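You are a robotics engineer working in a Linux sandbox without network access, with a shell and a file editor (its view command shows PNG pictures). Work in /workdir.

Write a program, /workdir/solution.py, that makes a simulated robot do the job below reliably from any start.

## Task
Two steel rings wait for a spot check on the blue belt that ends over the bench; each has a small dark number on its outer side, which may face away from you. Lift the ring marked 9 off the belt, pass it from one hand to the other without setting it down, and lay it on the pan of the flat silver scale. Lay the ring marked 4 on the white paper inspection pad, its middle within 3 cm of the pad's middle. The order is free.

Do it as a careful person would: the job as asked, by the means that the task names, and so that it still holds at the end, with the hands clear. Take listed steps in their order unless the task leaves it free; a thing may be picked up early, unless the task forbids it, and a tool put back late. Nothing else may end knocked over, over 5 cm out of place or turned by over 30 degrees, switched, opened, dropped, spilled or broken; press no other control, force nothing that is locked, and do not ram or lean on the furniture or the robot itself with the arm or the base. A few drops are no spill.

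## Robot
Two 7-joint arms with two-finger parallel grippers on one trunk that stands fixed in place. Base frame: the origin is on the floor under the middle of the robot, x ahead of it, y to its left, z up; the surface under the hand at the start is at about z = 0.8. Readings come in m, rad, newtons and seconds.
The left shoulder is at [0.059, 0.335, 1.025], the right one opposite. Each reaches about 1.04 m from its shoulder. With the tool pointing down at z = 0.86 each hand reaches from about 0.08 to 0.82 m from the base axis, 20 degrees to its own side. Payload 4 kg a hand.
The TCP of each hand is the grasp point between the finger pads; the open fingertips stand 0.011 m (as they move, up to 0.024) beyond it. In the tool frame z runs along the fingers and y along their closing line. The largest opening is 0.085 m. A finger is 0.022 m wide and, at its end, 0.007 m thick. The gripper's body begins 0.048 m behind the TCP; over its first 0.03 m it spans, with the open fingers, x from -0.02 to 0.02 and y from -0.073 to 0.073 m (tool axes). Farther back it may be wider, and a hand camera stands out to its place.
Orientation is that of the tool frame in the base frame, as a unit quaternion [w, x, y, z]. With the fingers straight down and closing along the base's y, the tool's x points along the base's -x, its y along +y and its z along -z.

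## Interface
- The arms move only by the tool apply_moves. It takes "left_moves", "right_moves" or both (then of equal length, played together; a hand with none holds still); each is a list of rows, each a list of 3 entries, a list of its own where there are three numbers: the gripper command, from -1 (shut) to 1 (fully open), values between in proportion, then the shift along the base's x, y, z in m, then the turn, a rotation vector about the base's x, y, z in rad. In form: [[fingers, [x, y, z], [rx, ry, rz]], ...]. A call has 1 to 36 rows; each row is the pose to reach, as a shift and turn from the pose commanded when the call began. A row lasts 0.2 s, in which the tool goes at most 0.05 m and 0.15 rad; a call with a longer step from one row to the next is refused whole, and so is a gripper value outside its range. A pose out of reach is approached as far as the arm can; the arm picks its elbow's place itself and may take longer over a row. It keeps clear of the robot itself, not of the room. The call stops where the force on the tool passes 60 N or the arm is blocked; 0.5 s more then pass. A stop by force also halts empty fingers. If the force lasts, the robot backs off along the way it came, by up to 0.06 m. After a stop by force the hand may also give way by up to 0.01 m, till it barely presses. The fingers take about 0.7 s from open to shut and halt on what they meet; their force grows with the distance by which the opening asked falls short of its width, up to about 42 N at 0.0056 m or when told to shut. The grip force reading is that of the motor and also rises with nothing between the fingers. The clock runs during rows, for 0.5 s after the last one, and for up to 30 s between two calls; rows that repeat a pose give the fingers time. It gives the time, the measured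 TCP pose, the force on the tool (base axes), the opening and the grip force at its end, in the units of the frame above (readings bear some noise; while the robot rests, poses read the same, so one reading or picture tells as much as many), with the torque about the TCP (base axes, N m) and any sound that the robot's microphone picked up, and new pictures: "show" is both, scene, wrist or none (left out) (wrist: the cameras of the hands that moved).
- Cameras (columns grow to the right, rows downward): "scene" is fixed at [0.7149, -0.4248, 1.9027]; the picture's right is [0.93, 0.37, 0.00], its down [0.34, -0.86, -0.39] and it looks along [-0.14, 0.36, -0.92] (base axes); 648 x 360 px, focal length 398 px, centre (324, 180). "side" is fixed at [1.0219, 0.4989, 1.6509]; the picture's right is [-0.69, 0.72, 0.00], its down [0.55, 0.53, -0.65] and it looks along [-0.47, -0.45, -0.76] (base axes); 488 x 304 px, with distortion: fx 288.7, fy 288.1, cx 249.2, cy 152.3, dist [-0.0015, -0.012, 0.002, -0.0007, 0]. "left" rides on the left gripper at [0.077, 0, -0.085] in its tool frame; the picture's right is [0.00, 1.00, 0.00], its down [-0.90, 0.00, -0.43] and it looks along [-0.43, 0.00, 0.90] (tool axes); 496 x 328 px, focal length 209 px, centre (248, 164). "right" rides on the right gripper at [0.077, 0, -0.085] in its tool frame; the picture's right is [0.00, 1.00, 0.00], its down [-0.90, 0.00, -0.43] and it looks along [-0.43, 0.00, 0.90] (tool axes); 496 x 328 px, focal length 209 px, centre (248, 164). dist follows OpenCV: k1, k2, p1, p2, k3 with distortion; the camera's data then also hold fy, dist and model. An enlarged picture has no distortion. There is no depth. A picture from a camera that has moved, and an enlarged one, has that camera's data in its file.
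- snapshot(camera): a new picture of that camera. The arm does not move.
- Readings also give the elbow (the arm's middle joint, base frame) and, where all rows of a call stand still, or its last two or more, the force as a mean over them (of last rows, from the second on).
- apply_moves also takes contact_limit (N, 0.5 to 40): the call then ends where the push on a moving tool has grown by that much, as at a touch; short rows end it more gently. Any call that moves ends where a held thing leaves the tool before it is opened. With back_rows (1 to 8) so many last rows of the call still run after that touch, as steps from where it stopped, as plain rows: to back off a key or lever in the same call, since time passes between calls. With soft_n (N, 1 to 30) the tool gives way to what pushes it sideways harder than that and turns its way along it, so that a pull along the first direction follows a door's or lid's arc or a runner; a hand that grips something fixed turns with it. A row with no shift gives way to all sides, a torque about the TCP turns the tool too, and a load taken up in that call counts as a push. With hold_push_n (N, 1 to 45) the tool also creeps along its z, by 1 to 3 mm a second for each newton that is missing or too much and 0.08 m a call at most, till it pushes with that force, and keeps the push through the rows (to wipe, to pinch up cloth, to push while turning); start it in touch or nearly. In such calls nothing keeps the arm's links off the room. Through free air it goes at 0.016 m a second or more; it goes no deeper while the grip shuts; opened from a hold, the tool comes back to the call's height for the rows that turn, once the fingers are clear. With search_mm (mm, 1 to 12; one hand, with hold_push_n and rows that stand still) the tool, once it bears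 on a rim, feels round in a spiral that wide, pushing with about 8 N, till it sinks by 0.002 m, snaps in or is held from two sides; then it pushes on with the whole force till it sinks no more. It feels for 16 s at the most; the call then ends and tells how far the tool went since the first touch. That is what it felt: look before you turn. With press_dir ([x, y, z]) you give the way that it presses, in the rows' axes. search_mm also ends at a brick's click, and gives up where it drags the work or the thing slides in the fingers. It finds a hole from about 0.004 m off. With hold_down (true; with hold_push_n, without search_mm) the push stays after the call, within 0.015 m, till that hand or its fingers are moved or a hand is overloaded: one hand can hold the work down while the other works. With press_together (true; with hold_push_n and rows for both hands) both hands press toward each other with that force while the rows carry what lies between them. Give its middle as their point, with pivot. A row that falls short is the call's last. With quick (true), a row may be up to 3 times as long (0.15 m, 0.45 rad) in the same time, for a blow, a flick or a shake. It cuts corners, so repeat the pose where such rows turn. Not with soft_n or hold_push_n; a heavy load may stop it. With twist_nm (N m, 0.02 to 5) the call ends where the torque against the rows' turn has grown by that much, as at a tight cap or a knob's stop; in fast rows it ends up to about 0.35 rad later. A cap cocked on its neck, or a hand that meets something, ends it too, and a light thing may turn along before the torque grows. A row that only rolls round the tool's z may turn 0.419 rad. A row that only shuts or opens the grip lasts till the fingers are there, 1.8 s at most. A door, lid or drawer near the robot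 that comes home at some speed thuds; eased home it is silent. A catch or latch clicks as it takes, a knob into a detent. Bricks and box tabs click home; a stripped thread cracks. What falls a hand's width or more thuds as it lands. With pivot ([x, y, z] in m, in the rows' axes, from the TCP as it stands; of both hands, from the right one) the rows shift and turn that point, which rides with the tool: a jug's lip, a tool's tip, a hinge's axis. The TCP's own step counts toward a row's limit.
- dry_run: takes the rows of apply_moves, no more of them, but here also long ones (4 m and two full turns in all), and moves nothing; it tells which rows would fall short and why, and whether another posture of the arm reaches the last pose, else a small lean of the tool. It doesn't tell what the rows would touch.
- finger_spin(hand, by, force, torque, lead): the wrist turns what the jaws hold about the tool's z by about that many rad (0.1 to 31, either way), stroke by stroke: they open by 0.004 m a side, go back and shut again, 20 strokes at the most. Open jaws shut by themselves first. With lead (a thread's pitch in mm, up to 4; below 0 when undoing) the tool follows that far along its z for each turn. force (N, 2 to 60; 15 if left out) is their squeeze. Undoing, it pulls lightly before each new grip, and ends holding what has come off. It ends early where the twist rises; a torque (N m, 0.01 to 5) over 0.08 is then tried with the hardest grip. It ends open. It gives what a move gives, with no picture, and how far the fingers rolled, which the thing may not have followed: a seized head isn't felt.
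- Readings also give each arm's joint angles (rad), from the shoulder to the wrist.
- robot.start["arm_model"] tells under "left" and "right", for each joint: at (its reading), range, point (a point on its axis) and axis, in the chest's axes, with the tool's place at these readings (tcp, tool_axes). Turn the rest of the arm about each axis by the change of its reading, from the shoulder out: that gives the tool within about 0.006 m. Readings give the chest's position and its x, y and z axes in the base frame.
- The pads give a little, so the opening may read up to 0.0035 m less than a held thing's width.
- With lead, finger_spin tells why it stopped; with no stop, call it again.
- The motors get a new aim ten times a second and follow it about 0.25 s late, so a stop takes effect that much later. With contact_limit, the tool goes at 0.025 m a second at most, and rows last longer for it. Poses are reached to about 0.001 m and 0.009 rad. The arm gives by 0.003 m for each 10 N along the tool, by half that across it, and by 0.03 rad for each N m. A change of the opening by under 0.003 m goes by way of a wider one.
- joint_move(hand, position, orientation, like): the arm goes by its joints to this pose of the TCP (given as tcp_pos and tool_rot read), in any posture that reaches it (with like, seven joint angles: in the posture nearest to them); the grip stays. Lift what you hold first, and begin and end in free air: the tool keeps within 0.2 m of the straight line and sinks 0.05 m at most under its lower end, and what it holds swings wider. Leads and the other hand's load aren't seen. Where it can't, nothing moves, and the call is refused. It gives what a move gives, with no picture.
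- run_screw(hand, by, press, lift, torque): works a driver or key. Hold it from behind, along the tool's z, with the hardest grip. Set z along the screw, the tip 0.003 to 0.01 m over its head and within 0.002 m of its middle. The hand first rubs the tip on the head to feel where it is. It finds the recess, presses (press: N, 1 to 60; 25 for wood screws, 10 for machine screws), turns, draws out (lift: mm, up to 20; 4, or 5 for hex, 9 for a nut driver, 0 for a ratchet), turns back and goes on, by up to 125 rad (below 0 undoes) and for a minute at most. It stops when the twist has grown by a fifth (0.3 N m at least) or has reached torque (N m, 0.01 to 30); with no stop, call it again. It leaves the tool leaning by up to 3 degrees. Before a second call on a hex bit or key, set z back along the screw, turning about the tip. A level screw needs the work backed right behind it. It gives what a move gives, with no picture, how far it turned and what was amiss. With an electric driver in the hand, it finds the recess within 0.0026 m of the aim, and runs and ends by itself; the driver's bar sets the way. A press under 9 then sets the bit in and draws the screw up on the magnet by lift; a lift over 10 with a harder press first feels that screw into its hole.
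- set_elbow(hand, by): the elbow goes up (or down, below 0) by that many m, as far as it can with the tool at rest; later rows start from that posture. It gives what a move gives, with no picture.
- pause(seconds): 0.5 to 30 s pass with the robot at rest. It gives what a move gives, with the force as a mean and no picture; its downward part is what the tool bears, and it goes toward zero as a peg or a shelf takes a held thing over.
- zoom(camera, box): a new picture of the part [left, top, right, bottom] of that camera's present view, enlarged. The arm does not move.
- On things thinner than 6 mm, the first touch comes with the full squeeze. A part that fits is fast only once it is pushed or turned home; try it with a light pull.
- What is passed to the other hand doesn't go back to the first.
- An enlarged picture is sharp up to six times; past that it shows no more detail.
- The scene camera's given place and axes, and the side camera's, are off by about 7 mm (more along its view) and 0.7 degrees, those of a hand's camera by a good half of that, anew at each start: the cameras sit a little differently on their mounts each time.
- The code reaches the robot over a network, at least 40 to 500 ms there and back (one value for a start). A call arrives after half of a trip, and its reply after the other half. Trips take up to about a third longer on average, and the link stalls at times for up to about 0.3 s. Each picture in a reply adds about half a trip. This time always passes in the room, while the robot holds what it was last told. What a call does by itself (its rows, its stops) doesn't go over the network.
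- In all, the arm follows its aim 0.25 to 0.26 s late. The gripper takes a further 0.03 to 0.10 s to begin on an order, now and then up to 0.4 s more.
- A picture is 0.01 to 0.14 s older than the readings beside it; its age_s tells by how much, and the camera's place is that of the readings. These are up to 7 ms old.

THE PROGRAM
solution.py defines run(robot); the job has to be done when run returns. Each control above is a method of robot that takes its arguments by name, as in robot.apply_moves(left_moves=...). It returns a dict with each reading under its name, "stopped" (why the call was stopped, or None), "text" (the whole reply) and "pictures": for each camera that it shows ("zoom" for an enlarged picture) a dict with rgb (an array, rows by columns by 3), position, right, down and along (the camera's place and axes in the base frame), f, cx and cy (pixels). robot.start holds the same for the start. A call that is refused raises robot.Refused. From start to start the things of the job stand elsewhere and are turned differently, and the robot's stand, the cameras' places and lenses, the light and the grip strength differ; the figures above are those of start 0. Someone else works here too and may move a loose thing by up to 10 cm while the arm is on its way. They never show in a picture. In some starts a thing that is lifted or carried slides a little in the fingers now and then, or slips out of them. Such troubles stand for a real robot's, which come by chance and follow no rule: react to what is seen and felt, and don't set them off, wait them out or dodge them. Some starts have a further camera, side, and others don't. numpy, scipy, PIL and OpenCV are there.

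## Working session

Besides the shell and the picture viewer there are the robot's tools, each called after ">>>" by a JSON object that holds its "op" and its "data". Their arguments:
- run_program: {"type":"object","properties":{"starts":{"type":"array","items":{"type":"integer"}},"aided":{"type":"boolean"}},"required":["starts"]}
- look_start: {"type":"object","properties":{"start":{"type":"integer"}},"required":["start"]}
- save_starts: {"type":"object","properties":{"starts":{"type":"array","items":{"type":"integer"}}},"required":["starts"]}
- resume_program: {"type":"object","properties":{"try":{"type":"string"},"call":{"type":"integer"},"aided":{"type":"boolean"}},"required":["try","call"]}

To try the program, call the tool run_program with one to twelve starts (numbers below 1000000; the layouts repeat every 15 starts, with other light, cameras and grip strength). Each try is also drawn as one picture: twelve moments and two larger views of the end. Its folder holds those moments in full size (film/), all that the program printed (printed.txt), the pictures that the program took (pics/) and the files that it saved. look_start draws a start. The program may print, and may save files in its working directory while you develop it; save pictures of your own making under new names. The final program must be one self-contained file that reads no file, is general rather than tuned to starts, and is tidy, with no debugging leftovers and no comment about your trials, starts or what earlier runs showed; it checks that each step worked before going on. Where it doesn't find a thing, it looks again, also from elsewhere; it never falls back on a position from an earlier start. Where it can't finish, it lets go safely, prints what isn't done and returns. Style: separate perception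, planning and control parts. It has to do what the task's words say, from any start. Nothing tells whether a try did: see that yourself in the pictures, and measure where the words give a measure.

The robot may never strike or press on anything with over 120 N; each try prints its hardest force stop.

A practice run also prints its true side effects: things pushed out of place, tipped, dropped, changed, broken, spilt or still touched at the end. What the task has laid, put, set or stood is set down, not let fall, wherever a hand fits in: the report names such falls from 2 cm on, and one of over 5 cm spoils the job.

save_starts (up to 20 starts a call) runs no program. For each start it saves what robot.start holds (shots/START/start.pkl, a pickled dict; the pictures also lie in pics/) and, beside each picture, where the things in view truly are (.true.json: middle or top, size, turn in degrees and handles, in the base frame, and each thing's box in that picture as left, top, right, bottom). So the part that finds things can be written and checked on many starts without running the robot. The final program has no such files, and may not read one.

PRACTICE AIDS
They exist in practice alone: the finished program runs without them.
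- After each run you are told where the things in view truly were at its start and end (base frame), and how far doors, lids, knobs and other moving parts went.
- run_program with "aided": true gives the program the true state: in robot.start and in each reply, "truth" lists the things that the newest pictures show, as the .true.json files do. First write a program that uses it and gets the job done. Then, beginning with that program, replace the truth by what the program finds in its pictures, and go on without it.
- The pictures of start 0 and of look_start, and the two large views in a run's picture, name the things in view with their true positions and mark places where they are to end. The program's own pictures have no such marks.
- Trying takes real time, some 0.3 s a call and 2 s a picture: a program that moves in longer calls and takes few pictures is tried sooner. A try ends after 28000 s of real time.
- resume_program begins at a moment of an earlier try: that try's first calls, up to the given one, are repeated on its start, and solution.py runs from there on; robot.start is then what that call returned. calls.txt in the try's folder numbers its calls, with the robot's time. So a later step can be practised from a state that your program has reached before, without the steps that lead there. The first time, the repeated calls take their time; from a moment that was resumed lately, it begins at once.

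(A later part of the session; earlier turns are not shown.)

```bash
cd /workdir; ls; cat build.sh; wc -l src/*.py; cat src/0_head.py src/1_view.py src/2_ring.py
```

```text
__pycache__
backup
build.sh
dev
pics
runs
shots
solution.py
src
start0
#!/bin/sh
cd /workdir
if [ "$1" = final ]; then cat src/[0-9]*.py > solution.py; else cat src/[0-9]*.py dev/trace.py > solution.py; fi
python3 -m py_compile solution.py
  107 src/0_head.py
   61 src/1_view.py
  124 src/2_ring.py
   61 src/3_digits.py
  100 src/4_things.py
  244 src/5_plan.py
  594 src/6_control.py
 1291 total
"""Spot check of two numbered steel rings.

The left hand reads the numbers and takes the rings off the belt across their outer diameter.
It lays ring 4 on the inspection pad and holds ring 9 out to the right hand, which pinches its
wall and lays it on the scale. Lengths are in metres, headings and tilts in degrees.
"""
import functools
import itertools
from contextlib import suppress
from dataclasses import dataclass, replace

import cv2
import numpy as np
from scipy import ndimage
from scipy.optimize import least_squares
from scipy.spatial import cKDTree
from scipy.spatial.transform import Rotation

UP = np.array([0.0, 0.0, 1.0])

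RING_RADIUS = 0.040
RING_HEIGHT = 0.026
BENCH_Z = 0.80
BELT_Z = BENCH_Z + 0.08
BELT_WIDTH = 0.12
FULL_OPENING = 0.085
WALL_OPENING = 0.032
FINGER_HALF_WIDTH = 0.011


class Failure(Exception):
    """A step that could not be brought to its end."""


@dataclass(frozen=True)
class Pose:
    """A place and the axes there (columns of R)."""
    p: np.ndarray
    R: np.ndarray

    def shifted(self, shift):
        return Pose(self.p + shift, self.R)

    def raised(self, height):
        return self.shifted(height * UP)

    def backed(self, distance):
        return self.shifted(-distance * self.R[:, 2])

    def outward(self, points):
        """Points given in this frame, in the frame that it is given in."""
        return self.p + np.asarray(points) @ self.R.T

    def inward(self, points):
        return (np.asarray(points) - self.p) @ self.R

    def times(self, other):
        return Pose(self.outward(other.p), self.R @ other.R)

    def inverse(self):
        return Pose(-self.p @ self.R, self.R.T)

    def way_to(self, other):
        """Shift and rotation vector that lead to the other pose."""
        return other.p - self.p, Rotation.from_matrix(other.R @ self.R.T).as_rotvec()


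def turn(vector):
    return Rotation.from_rotvec(vector).as_matrix()


def bearing(degrees):
    """Level unit vectors that point the given way."""
    angle = np.radians(degrees)
    return np.stack([np.cos(angle), np.sin(angle), np.zeros_like(angle)], -1)


def heading_of(vector):
    return float(np.degrees(np.arctan2(vector[1], vector[0])))


def yawed(degrees):
    return turn(np.radians(degrees) * UP)


def level_frame(place, heading=0.0):
    return Pose(np.asarray(place, float), yawed(heading))


def leaning_frame(place, axis):
    """The frame with this z axis that is turned least from the base's."""
    return Pose(place, Rotation.align_vectors([axis], [UP])[0].as_matrix())


def lean_of(pose):
    return float(np.degrees(np.arccos(min(1.0, pose.R[2, 2]))))


def tool_axes(heading, tilt):
    """Fingers tilted from straight down toward the heading, closing level, camera on top."""
    return yawed(heading) @ turn([0.0, -np.radians(tilt), 0.0]) @ np.diag([1.0, -1.0, -1.0])


def level_distance(a, b):
    return float(np.linalg.norm((np.asarray(a) - b)[:2]))




# ---------------------------------------------------------------- perception

@dataclass(frozen=True)
class View:
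    """A picture with the pinhole camera that took it."""
    rgb: np.ndarray
    pose: Pose
    focal: float
    centre: np.ndarray
    hidden: np.ndarray = None

    @classmethod
    def of(cls, picture):
        axes = Rotation.from_matrix(np.column_stack([picture[k] for k in ("right", "down", "along")])).as_matrix()
        return cls(np.asarray(picture["rgb"], np.float32), Pose(np.array(picture["position"]), axes),
                   float(picture["f"]), np.array([picture["cx"], picture["cy"]], float))

    @property
    def size(self):
        return np.array(self.rgb.shape[1::-1])

    def pixels(self, points):
        local = self.pose.inward(points)
        return self.centre + self.focal * local[..., :2] / np.maximum(local[..., 2:], 1e-4)

    def shows(self, points):
        pixels = self.pixels(points)
        inside = np.all((pixels > 1) & (pixels < self.size - 1), -1)
        if self.hidden is None:
            return inside
        columns, rows = np.moveaxis(np.clip(pixels, 0, self.size - 1).astype(int), -1, 0)
        return inside & (self.hidden[rows, columns] == 0)

    def without(self, points):
        """This view with the parts left out that a body of these points hides."""
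        hidden = np.zeros(self.rgb.shape[:2], np.uint8)
        points = points[self.pose.inward(points)[:, 2] > 0.03]
        for pixel, depth in zip(self.pixels(points), self.pose.inward(points)[:, 2]):
            cv2.circle(hidden, (int(pixel[0]), int(pixel[1])), int(0.005 * self.focal / depth) + 1, 1, -1)
        return replace(self, hidden=hidden)

    def colours(self, points, spacing=0.0):
        """Colours at a two-dimensional array of points that lie that far apart."""
        blur = 0.4 * spacing * self.focal / np.linalg.norm(points.mean((0, 1)) - self.pose.p)
        image = cv2.GaussianBlur(self.rgb, (0, 0), blur) if blur > 0.5 else self.rgb
        where = np.clip(self.pixels(points) - 0.5, -1, self.size).astype(np.float32)
        return cv2.remap(image, where, None, cv2.INTER_LINEAR, borderMode=cv2.BORDER_REPLICATE)

    def on_plane(self, points, plane):
        """Where the lines of sight through the points meet the x-y plane of a pose."""
        eye, rays = plane.inward(self.pose.p), (points - self.pose.p) @ plane.R
        return (eye - rays * eye[2] / rays[..., 2:])[..., :2]


def plane_grid(frame, reach, spacing):
    """Points on a frame's x-y plane, rows along y and columns along x, within reach of its origin."""
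    x, y = (spacing * np.arange(-round(half / spacing), round(half / spacing) + 1)
            for half in np.broadcast_to(reach, 2))
    return frame.outward(np.stack([*np.meshgrid(x, y), np.zeros((len(y), len(x)))], -1))


def log_grey(rgb):
    return np.log(rgb.mean(-1) + 12.0).astype(np.float32)


def edge_field(image, blur, weak):
    """Gradients as complex numbers: of length near 1 at any clear edge, shorter below the weak slope."""
    smooth = cv2.GaussianBlur(image, (0, 0), blur)
    slope = (cv2.Sobel(smooth, cv2.CV_32F, 1, 0) + 1j * cv2.Sobel(smooth, cv2.CV_32F, 0, 1)) / 8
    return slope / np.hypot(np.abs(slope), weak)


def correlate(field, kernel):
    """For each pixel, the sum of the dot products of a complex kernel with the field around it."""
    return sum(cv2.filter2D(part(field).astype(np.float32), -1, part(kernel).astype(np.float32),
                            borderType=cv2.BORDER_CONSTANT) for part in (np.real, np.imag))


def circle_response(field, radius, width, order):
    """How well the field points away from each pixel at that radius (order 2: for squared fields)."""
    span = np.arange(-int(radius + 2 * width) - 1, int(radius + 2 * width) + 2)
    offsets = span[None, :] + 1j * span[:, None]
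    weight = np.exp(-0.5 * ((np.abs(offsets) - radius) / width) ** 2)
    return correlate(field, weight / weight.sum() * np.exp(1j * order * np.angle(offsets)))


def peaks(scores, apart, count):
    """Rows and columns of the highest local maxima."""
    rows, columns = np.nonzero(scores == ndimage.maximum_filter(scores, apart))
    return [(rows[k], columns[k]) for k in np.argsort(-scores[rows, columns])[:count]]


def fingertip_edges():
    """Pairs of points just inside and just outside the dark pads of the open fingers (tool frame)."""
    gap, side, tip, step = FULL_OPENING / 2, FINGER_HALF_WIDTH, 0.011, 0.0004
    edges = [((-0.005, gap, tip), (0.007, gap, tip), (0, 0, 3 * step)),
             ((-side, gap, -0.018), (-side, gap, 0.004), (-3 * step, 0, 0)),
             ((side, gap + 0.0014, -0.025), (side, gap + 0.0014, 0.009), (0, step, 0)),
             ((side, gap + 0.0075, -0.025), (side, gap + 0.0075, -0.006), (0, -step, 0))]
    pairs = np.vstack([np.linspace(a, b, 16)[:, None] + np.outer([-1, 1], out) for a, b, out in edges])
    return np.vstack([pairs, pairs * [1, -1, 1]])


def camera_offset(view, tool):
    """The shift of a hand camera, in its axes, that lays the open fingers on their picture, and its score."""
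    pairs = tool.outward(fingertip_edges()).reshape(-1, 3)
    best = np.zeros(3)
    for reach, spacing, blur in ((0.014, 0.001, 1.5), (0.0015, 0.00025, 0.7)):
        shifts = best + np.array(list(itertools.product(np.arange(-reach, reach + 1e-6, spacing), repeat=3)))
        where = (view.pixels(pairs - (shifts @ view.pose.R.T)[:, None]) - 0.5).astype(np.float32)
        grey = cv2.remap(cv2.GaussianBlur(log_grey(view.rgb), (0, 0), blur), where, None, cv2.INTER_LINEAR,
                         borderMode=cv2.BORDER_REPLICATE)
        scores = np.tanh((grey[:, 1::2] - grey[:, ::2]) / 0.6).mean(1)
        best = shifts[scores.argmax()]
    return best, float(scores.max())


HOLES = 0.034 * bearing(np.arange(60.0, 360.0, 60.0))
HOLE_RADIUS = 0.00225


def circle_places(view, plane, reach, count=4):
    """Places on a plane, within reach of its origin, that a ring's outline may surround, with their scores."""
    spacing, margin = 0.001, 45
    points = plane_grid(plane, np.add(reach, margin * spacing), spacing)
    field = edge_field(log_grey(view.colours(points, spacing)), 0.7, 0.03) * view.shows(points)
    inner = np.s_[margin:-margin, margin:-margin]
    scores = circle_response(field ** 2, (RING_RADIUS - 0.001) / spacing, 1.5, 2)[inner]
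    return [(points[inner][peak], scores[peak]) for peak in peaks(scores, 15, count) if scores[peak] > 0.12]


def find_holes(view, face, slack):
    """The holes seen near those of a ring's upper face at any turn: as on that face, and where they are seen."""
    spacing = 0.0004
    points = plane_grid(face, RING_RADIUS + 0.006, spacing)
    field = edge_field(log_grey(view.colours(points, spacing)), 0.9, 0.06) * view.shows(points)
    radius, half = HOLE_RADIUS / spacing, int(slack / spacing)
    scores = 0.6 * circle_response(field, radius, 0.8, 1) + 0.4 * circle_response(field ** 2, radius, 0.8, 2)

    def cells(holes):
        return tuple(np.round(holes[:, k] / spacing).astype(int) + len(scores) // 2 for k in (1, 0))

    spread = cv2.GaussianBlur(ndimage.maximum_filter(scores, int(1.6 * half)), (0, 0), 3) ** 2
    holes = max((HOLES @ yawed(angle).T for angle in range(0, 360, 2)), key=lambda h: spread[cells(h)].sum())
    found, seen = [], []
    for hole, row, column in zip(holes, *cells(holes)):
        window = np.s_[row - half:row + half + 1, column - half:column + half + 1]
        if scores[window].max() > 0.45:
            weight = np.maximum(scores[window] - 0.8 * scores[window].max(), 0)
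            found.append(hole[:2])
            seen.append(np.tensordot(weight, points[window], 2) / weight.sum())
    return np.array(found), np.array(seen)


def fit_face(view, guess, height_doubt, lean_doubt):
    """The pose of a ring's upper face from its holes, or None. The doubts say how far the guess may be off."""
    face = guess
    for slack in (0.004, 0.0025, 0.002):
        holes, seen = find_holes(view, face, slack)
        if len(holes) < 3:
            return None

        def moved(change, start=face):
            return Pose(start.p + change[:3], turn(change[3:]) @ start.R)

        def misfit(change):
            pose = moved(change)
            return np.r_[(view.on_plane(seen, pose) - holes).ravel() / 0.0002,
                         guess.inward(pose.p)[2] / height_doubt, (pose.R[:, 2] @ guess.R)[:2] / lean_doubt]

        face = moved(least_squares(misfit, np.zeros(6), loss="soft_l1", x_scale=[0.001] * 3 + [0.03] * 3).x)
    errors = np.linalg.norm(view.on_plane(seen, face) - holes, axis=1)
    return face if np.sum(errors < 0.0006) >= 4 else None


def fit_ring(view, guess, reach, lean_doubt=0.05):
    """The pose of the middle of a ring that lies within reach of the guess, or None."""
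    top = guess.backed(-RING_HEIGHT / 2)
    for place, _ in circle_places(view, top, reach, 3):
        face = fit_face(view, Pose(place, top.R), 0.01, lean_doubt)
        if face is not None:
            return leaning_frame(face.backed(RING_HEIGHT / 2).p, face.R[:, 2])
    return None
```

```bash
cd /workdir; cat src/4_things.py src/5_plan.py
```

```text
def find_belt(view):
    """The frame in the middle of the nearest blue belt's end, x pointing up the belt; or None."""
    spacing = 0.003
    points = plane_grid(level_frame([0.7, 0.0, BELT_Z]), (0.45, 0.75), spacing)
    red, green, blue = np.moveaxis(view.colours(points, spacing), -1, 0)
    mask = ((blue - (red + green) / 2 > 0.35 * blue + 8) & view.shows(points)).astype(np.uint8)
    mask = cv2.morphologyEx(mask, cv2.MORPH_CLOSE, np.ones((1, int(2.2 * RING_RADIUS / spacing) | 1)))
    count, labels = cv2.connectedComponents(cv2.morphologyEx(mask, cv2.MORPH_OPEN, np.ones((5, 5))))
    belts = []
    for patch in (points[labels == k] for k in range(1, count)):
        corners = cv2.boxPoints(cv2.minAreaRect(patch[:, :2].astype(np.float32)))
        side = max(np.diff(corners, axis=0), key=np.linalg.norm)
        frame = level_frame([0, 0, BELT_Z], heading_of(side * np.sign(side[0])))
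        low, high = np.percentile(frame.inward(patch), [0.2, 99.8], axis=0)
        if high[0] - low[0] > 0.25 and abs(high[1] - low[1] - BELT_WIDTH) < 0.025:
            belts.append(Pose(frame.outward([low[0], (low[1] + high[1]) / 2, 0]), frame.R))
    return min(belts, key=lambda belt: belt.p[0], default=None)


@dataclass(frozen=True)
class Slab:
    """A flat, oblong thing on the bench on which a ring is to lie."""
    name: str
    length: float
    width: float
    height: float
    corner: float
    white: bool

    def outline(self, spacing):
        """Points along its straight edges and the inward normals there, as complex numbers."""
        points, normals = [], []
        for normal, out, along in ((1, self.length, self.width), (1j, self.width, self.length)):
            edge = normal * (out / 2 + 1j * np.arange(self.corner - along / 2, along / 2 - self.corner, spacing))
            points += [edge, -edge]
            normals += [np.full(len(edge), -normal), np.full(len(edge), normal)]
        return np.concatenate(points), np.concatenate(normals)


PAD = Slab("inspection pad", 0.148, 0.105, 0.009, 0.004, white=True)
SCALE = Slab("scale", 0.22, 0.17, 0.018, 0.02, white=False)
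PAN_OFFSET = 0.018
DISPLAY_OFFSET = 0.086


def match_outline(view, slab, near, reach, headings, spacing):
    """The pose of the slab's top that fits best, the share of its outline that is in view, and that fits."""
    margin = int(np.hypot(slab.length, slab.width) / 2 / spacing) + 2
    points = plane_grid(level_frame([*near[:2], BENCH_Z + slab.height]), np.add(reach, margin * spacing), spacing)
    shown = view.shows(points).astype(np.float32)
    order = 1 if slab.white else 2
    field = edge_field(log_grey(view.colours(points, spacing)), 1.0, 0.012) ** order * shown
    outline, normals = slab.outline(spacing)
    inner, best = np.s_[margin:-margin, margin:-margin], (-1.0,)
    for heading in headings:
        spin = np.exp(1j * np.radians(heading))
        cells = np.round(outline * spin / spacing)
        kernel = np.zeros((2 * margin + 1,) * 2, complex)
        kernel[cells.imag.astype(int) + margin, cells.real.astype(int) + margin] = (normals * spin) ** order
        kernel /= np.abs(kernel).sum()
        fitting, in_view = correlate(field, kernel)[inner], correlate(shown, np.abs(kernel))[inner]
        scores = fitting - 0.4 * in_view
        peak = np.unravel_index(scores.argmax(), scores.shape)
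        if scores[peak] > best[0]:
            best = scores[peak], level_frame(points[inner][peak], heading), float(in_view[peak]), float(fitting[peak])
    return best[1:]


def display_greenness(view, top):
    """How much greener than its surroundings the scale is where its display lies if it stands like this."""
    def greenness(offset):
        points = plane_grid(top.shifted(-offset * top.R[:, 0]), (0.008, 0.026), 0.002)
        red, green, blue = np.log(view.colours(points)[view.shows(points)] + 12).T
        return np.median(green - (red + blue) / 2) if len(red) > 20 else np.nan
    return np.nan_to_num(greenness(DISPLAY_OFFSET) - greenness(DISPLAY_OFFSET - 0.026))


def find_slab(view, slab, near, reach):
    """The pose of the slab's top within reach of a place, or None.

    Where the scale's display is seen, x points away from it; else x stays closest to that of the place.
    """
    top, _, _ = match_outline(view, slab, near.p, reach, range(0, 180, 4), 0.003)
    headings = heading_of(top.R[:, 0]) + np.arange(-4, 5)
    top, in_view, fitting = match_outline(view, slab, top.p, 0.009, headings, 0.0015)
    if slab.white:
        return top if fitting > max(0.42, 0.82 * in_view) else None
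    ways = [top, Pose(top.p, top.R @ yawed(180))]
    greenest = max(ways, key=lambda way: display_greenness(view, way))
    if fitting > max(0.45, 0.6 * in_view) and display_greenness(view, greenest) > 0.03:
        return greenest
    return max(ways, key=lambda way: way.R[:, 0] @ near.R[:, 0]) if fitting > max(0.48, 0.85 * in_view) else None


def slab_has_left(view, slab, top):
    """Whether the part of the slab's outline that should be in view is missing."""
    _, in_view, fitting = match_outline(view, slab, top.p, 0.006, heading_of(top.R[:, 0]) + np.arange(-3, 4), 0.0015)
    return in_view > 0.08 and fitting < 0.7 * in_view


# ---------------------------------------------------------------- planning

def steps_between(start, poses, stride, swing):
    """Poses that lead through the given ones in steps of at most that length and angle."""
    steps = []
    for goal in poses:
        shift, rotation = start.way_to(goal)
        count = int(max(1, np.ceil(np.linalg.norm(shift) / stride), np.ceil(np.linalg.norm(rotation) / swing)))
        steps += [Pose(start.p + shift * k / count, turn(rotation * k / count) @ start.R)
                  for k in range(1, count + 1)]
        start = goal
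    return steps


class ArmModel:
    """Kinematics of one arm, to foresee joint limits and a sinking elbow."""
    NEUTRAL = np.array([0.0, 0.6, 0.0, 1.6, 0.0, 0.5, 0.0])
    LIMIT_MARGIN = 0.08

    def __init__(self, start, side):
        model = start["arm_model"][side]
        chest = Pose(np.array(start["chest position"]), np.array(start["chest axes"]).T)
        self.reference = np.array(model["at"])
        self.low, self.high = np.array(model["range"]).T
        self.points = chest.outward(model["point"])
        self.axes = np.array(model["axis"]) @ chest.R.T
        self.tool = chest.times(Pose(np.array(model["tcp"]), np.array(model["tool_axes"]).T))

    def _forward(self, joints):
        """The tool's pose, and a point and the direction of each joint's axis."""
        turns = Rotation.from_rotvec(self.axes * (joints - self.reference)[:, None]).as_matrix()
        link, points, axes = Pose(np.zeros(3), np.eye(3)), [], []
        for point, axis, rotation in zip(self.points, self.axes, turns):
            points.append(link.outward(point))
            axes.append(link.R @ axis)
            link = link.times(Pose(point - rotation @ point, rotation))
        return link.times(self.tool), np.array(points), np.array(axes)

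    def _step(self, joints, goal, easing):
        """One least-squares step toward the goal; easing raises the elbow and centres the joints."""
        tool, points, axes = self._forward(joints)
        shift, rotation = tool.way_to(goal)
        error = np.r_[shift, 0.3 * rotation]
        jacobian = np.vstack([np.cross(axes, tool.p - points).T, 0.3 * axes.T])
        inverse = jacobian.T @ np.linalg.inv(jacobian @ jacobian.T + 1e-4 * np.eye(6))
        wish = -0.3 * ((2 * joints - self.low - self.high) / (self.high - self.low)) ** 7
        wish[:3] += 1.5 * np.cross(axes[:3], points[3] - points[:3])[:, 2]
        change = inverse @ error + easing * (wish - inverse @ (jacobian @ wish))
        return np.clip(joints + change / max(1.0, np.abs(change).max() / 0.3), self.low, self.high)

    def _sound(self, joints, goal):
        tool, points, _ = self._forward(joints)
        shift, rotation = tool.way_to(goal)
        return (np.linalg.norm(shift) < 0.003 and np.linalg.norm(rotation) < 0.02
                and min((joints - self.low).min(), (self.high - joints).min()) > self.LIMIT_MARGIN
                and points[3, 2] > points[1, 2] + 0.02)

    def elbow_height(self, joints):
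        return self._forward(joints)[1][3, 2]

    def within_reach(self, goal):
        wrist = goal.backed(np.linalg.norm(self.tool.p - self.points[5])).p
        return 0.25 < np.linalg.norm(wrist - self.points[1]) < 0.735

    def posture(self, goal):
        """Joint angles for the pose with the elbow up, or None."""
        joints = self.NEUTRAL
        for easing in [0.4] * 40 + [0.0] * 6:
            joints = self._step(joints, goal, easing)
        return joints if self._sound(joints, goal) else None

    def follow(self, joints, poses):
        """Joint angles after straight moves through the poses, or None where they do not get there."""
        joints = np.array(joints)
        for goal in steps_between(self._forward(joints)[0], poses, 0.03, 0.12):
            for easing in (0.0, 0.0, 0.0):
                joints = self._step(joints, goal, easing)
            if not self._sound(joints, goal):
                return None
        return joints


def tip_reach(opening):
    """How far the fingertips stand beyond the TCP."""
    return 0.024 - 0.013 * (opening / FULL_OPENING) ** 2.2


def box_points(x, y, z, spacing=0.005):
    lines = [np.linspace(low, high, int((high - low) / spacing) + 2) for low, high in (x, y, z)]
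    return np.stack(np.meshgrid(*lines), -1).reshape(-1, 3)


@functools.cache
def hand_points(opening):
    """Points that fill fingers, linkage, palm, wrist and cameras, in the tool's frame."""
    tip, inner = tip_reach(opening), opening / 2
    finger = [box_points((-0.011, 0.011), (inner, inner + 0.008), (tip - 0.02, tip)),
              box_points((-0.011, 0.011), (inner, inner + 0.013), (tip - 0.04, tip - 0.02))]
    for y, z in np.linspace((inner + 0.03, tip - 0.043), (0.072, -0.068 - 0.24 * opening), 10):
        finger.append(box_points((-0.0175, 0.0175), (y - 0.02, y), (z - 0.002, z + 0.002)))
    finger = np.vstack(finger)
    wrist = [0.04 * bearing(np.arange(0.0, 360.0, 10.0)) - depth * UP for depth in np.arange(0.095, 0.3, 0.008)]
    return np.vstack([finger, finger * [1, -1, 1], *wrist,
                      box_points((-0.02, 0.02), (-0.02, 0.02), (-0.066, -0.048)),
                      box_points((-0.03, 0.03), (-0.042, 0.042), (-0.095, -0.066)),
                      box_points((-0.06, -0.03), (-0.021, 0.021), (-0.115, -0.076)),
                      box_points((0.066, 0.102), (-0.015, 0.015), (-0.114, -0.079)),
                      box_points((0.038, 0.076), (-0.046, 0.046), (-0.166, -0.14))])


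RING_POINTS = np.vstack([radius * bearing(np.arange(0.0, 360.0, 6.0)) + height * UP for radius in (0.031, 0.039)
                         for height in np.linspace(-RING_HEIGHT / 2, RING_HEIGHT / 2, 6)])


# A grip is the tool's pose in the frame of a ring's middle, for a hand that heads along that frame's x.

def fingertip_drop(opening, tilt):
    """How far the lowest corner of the fingers is under the TCP."""
    return tip_reach(opening) * np.cos(np.radians(tilt)) + FINGER_HALF_WIDTH * np.sin(np.radians(tilt))


def span_grip(tilt, gap=0.005):
    """The grip across the outer diameter, with the fingers that gap over the ring's underside."""
    height = gap + fingertip_drop(2 * RING_RADIUS, tilt) - RING_HEIGHT / 2
    return Pose(np.array([-0.005 * np.sin(np.radians(tilt)), 0.0, height]), tool_axes(0, tilt))


def wall_grip(tilt):
    """The grip that pinches the wall on the right of the heading."""
    height = 0.006 + fingertip_drop(0.015, tilt) - RING_HEIGHT / 2
    return Pose(np.array([-0.012 * np.sin(np.radians(tilt)), -0.033, height]), tool_axes(0, tilt))


def grip_between(ring, tool):
    """The grip that a tool has on a ring."""
    grip = ring.inverse().times(tool)
    return level_frame(np.zeros(3), -90 - heading_of(grip.R[:, 1])).times(grip)


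def tool_for(ring, heading, grip):
    return Pose(ring.p, ring.R @ yawed(heading)).times(grip)


def headings_near(heading, most):
    """Headings within that many degrees of one, the nearest first."""
    return [heading + offset for offset in sorted(range(-most, most + 1, 10), key=abs)]


@dataclass(eq=False)
class Ring:
    pose: Pose
    number: int = 0
    held: bool = False
    passed: bool = False


class Cell:
    """Where things stand, and how high the bench is built up at each place."""
    # Range in x, range in y (both in the belt's frame) and height over the bench.
    FURNITURE = [((-0.005, 2.0), (-0.07, 0.07), 0.08),      # belt
                 ((-0.023, 0.0), (-0.073, 0.073), 0.096),   # end stop
                 ((0.012, 0.044), (0.066, 0.088), 0.105),   # light barrier
                 ((0.012, 0.044), (-0.088, -0.066), 0.105),
                 ((0.07, 2.0), (-0.25, -0.085), 0.095),     # chain conveyors, and what stands left of them
                 ((0.05, 2.0), (0.155, 1.0), 0.12),
                 ((0.06, 0.24), (-0.51, -0.37), 0.05),      # height gauge
                 ((0.1, 0.26), (-0.53, -0.36), 0.22),
                 ((0.1, 2.0), (-1.5, -0.36), 0.15)]         # control panel and small things
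    HIGHEST = BENCH_Z + 0.22

    def __init__(self):
        self.belt = None
        self.tops = {}
        self.rings = []

    def support(self, points, spread=0.0):
        """Height of furniture and slabs, each widened by the spread, under the points."""
        if self.belt is None:
            return np.full(len(points), self.HIGHEST)
        boxes = [(self.belt, *box) for box in self.FURNITURE]
        boxes += [(top, (-slab.length / 2, slab.length / 2), (-slab.width / 2, slab.width / 2), slab.height)
                  for slab, top in self.tops.items()]
        heights = np.zeros(len(points))
        for frame, (x0, x1), (y0, y1), height in boxes:
            x, y, _ = frame.inward(points).T
            inside = (x > x0 - spread) & (x < x1 + spread) & (y > y0 - spread) & (y < y1 + spread)
            heights = np.maximum(heights, height * inside)
        return BENCH_Z + heights

    def clearance(self, points, spread, but=None):
        """The least height of the points over anything, one ring excepted."""
        heights = self.support(points, spread)
        for ring in self.rings:
            if not ring.held and ring is not but:
                over = np.linalg.norm((points - ring.pose.p)[:, :2], axis=1) < RING_RADIUS + spread
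                heights[over] = np.maximum(heights[over], ring.pose.outward(RING_POINTS)[:, 2].max())
        return float((points[:, 2] - heights).min())

    def route(self, start, goals, body):
        """Poses from the start through the goals, raised where the body would pass too close over something."""
        route = []
        for goal in goals:
            steps = [start] + steps_between(start, [goal], 0.025, 0.1)
            lifts = [max(0.0, 0.022 - self.clearance(step.outward(body), 0.018)) for step in steps]
            lifts = np.minimum(np.maximum.accumulate(lifts), np.maximum.accumulate(lifts[::-1])[::-1])
            route += [step.raised(lift) for step, lift in zip(steps, ndimage.maximum_filter1d(lifts, 3))]
            start = goal
        return route + [goals[-1]]

    def on_belt(self, place):
        x, y, z = self.belt.inward(place)
        return x > 0 and abs(y) < BELT_WIDTH / 2 + 0.01 and z > 0

    def seat(self, slab):
        """Where the middle of a ring belongs on the slab."""
        ahead = PAN_OFFSET if slab is SCALE else 0.0
        return level_frame(self.tops[slab].outward([ahead, 0.0, RING_HEIGHT / 2]))

    def free_places(self):
        """Places on the bench between the two arms for a ring's middle, those clear of all else first."""
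        places = [self.belt.outward([x, 0.0, 0.0]) * [1, 0, 0] + [0.0, y, BENCH_Z + RING_HEIGHT / 2]
                  for x in (-0.11, -0.14) for y in (0.08, 0.05, 0.11, 0.02, 0.14, -0.01, -0.04)]
        return sorted(places, key=lambda place: -round(self.clearance(place + RING_POINTS, 0.02), 3))


def hands_apart(tool_a, opening_a, tool_b, opening_b):
    """The least distance between two hands."""
    tree = cKDTree(tool_a.outward(hand_points(opening_a)))
    return float(tree.query(tool_b.outward(hand_points(opening_b)), distance_upper_bound=0.03)[0].min())


def taking_grip(grip):
    """Heading, from the giving hand's, and grip for the hand that takes a ring over; None if there is no room."""
    middle = level_frame(np.zeros(3))
    for room in (0.008, 0.005):
        for heading, tilt in itertools.product((130, 140, 120, 150), (28, 35, 42)):
            tool = tool_for(middle, heading, wall_grip(tilt))
            if all(hands_apart(giver, FULL_OPENING, taker, opening) > room for giver, taker, opening in (
                    (grip, tool, WALL_OPENING), (grip, tool, 0.013), (grip, tool.backed(0.02), WALL_OPENING),
                    (grip, tool.backed(0.05), WALL_OPENING), (grip.backed(0.02), tool, 0.013))):
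                return heading, wall_grip(tilt)
    return None
```

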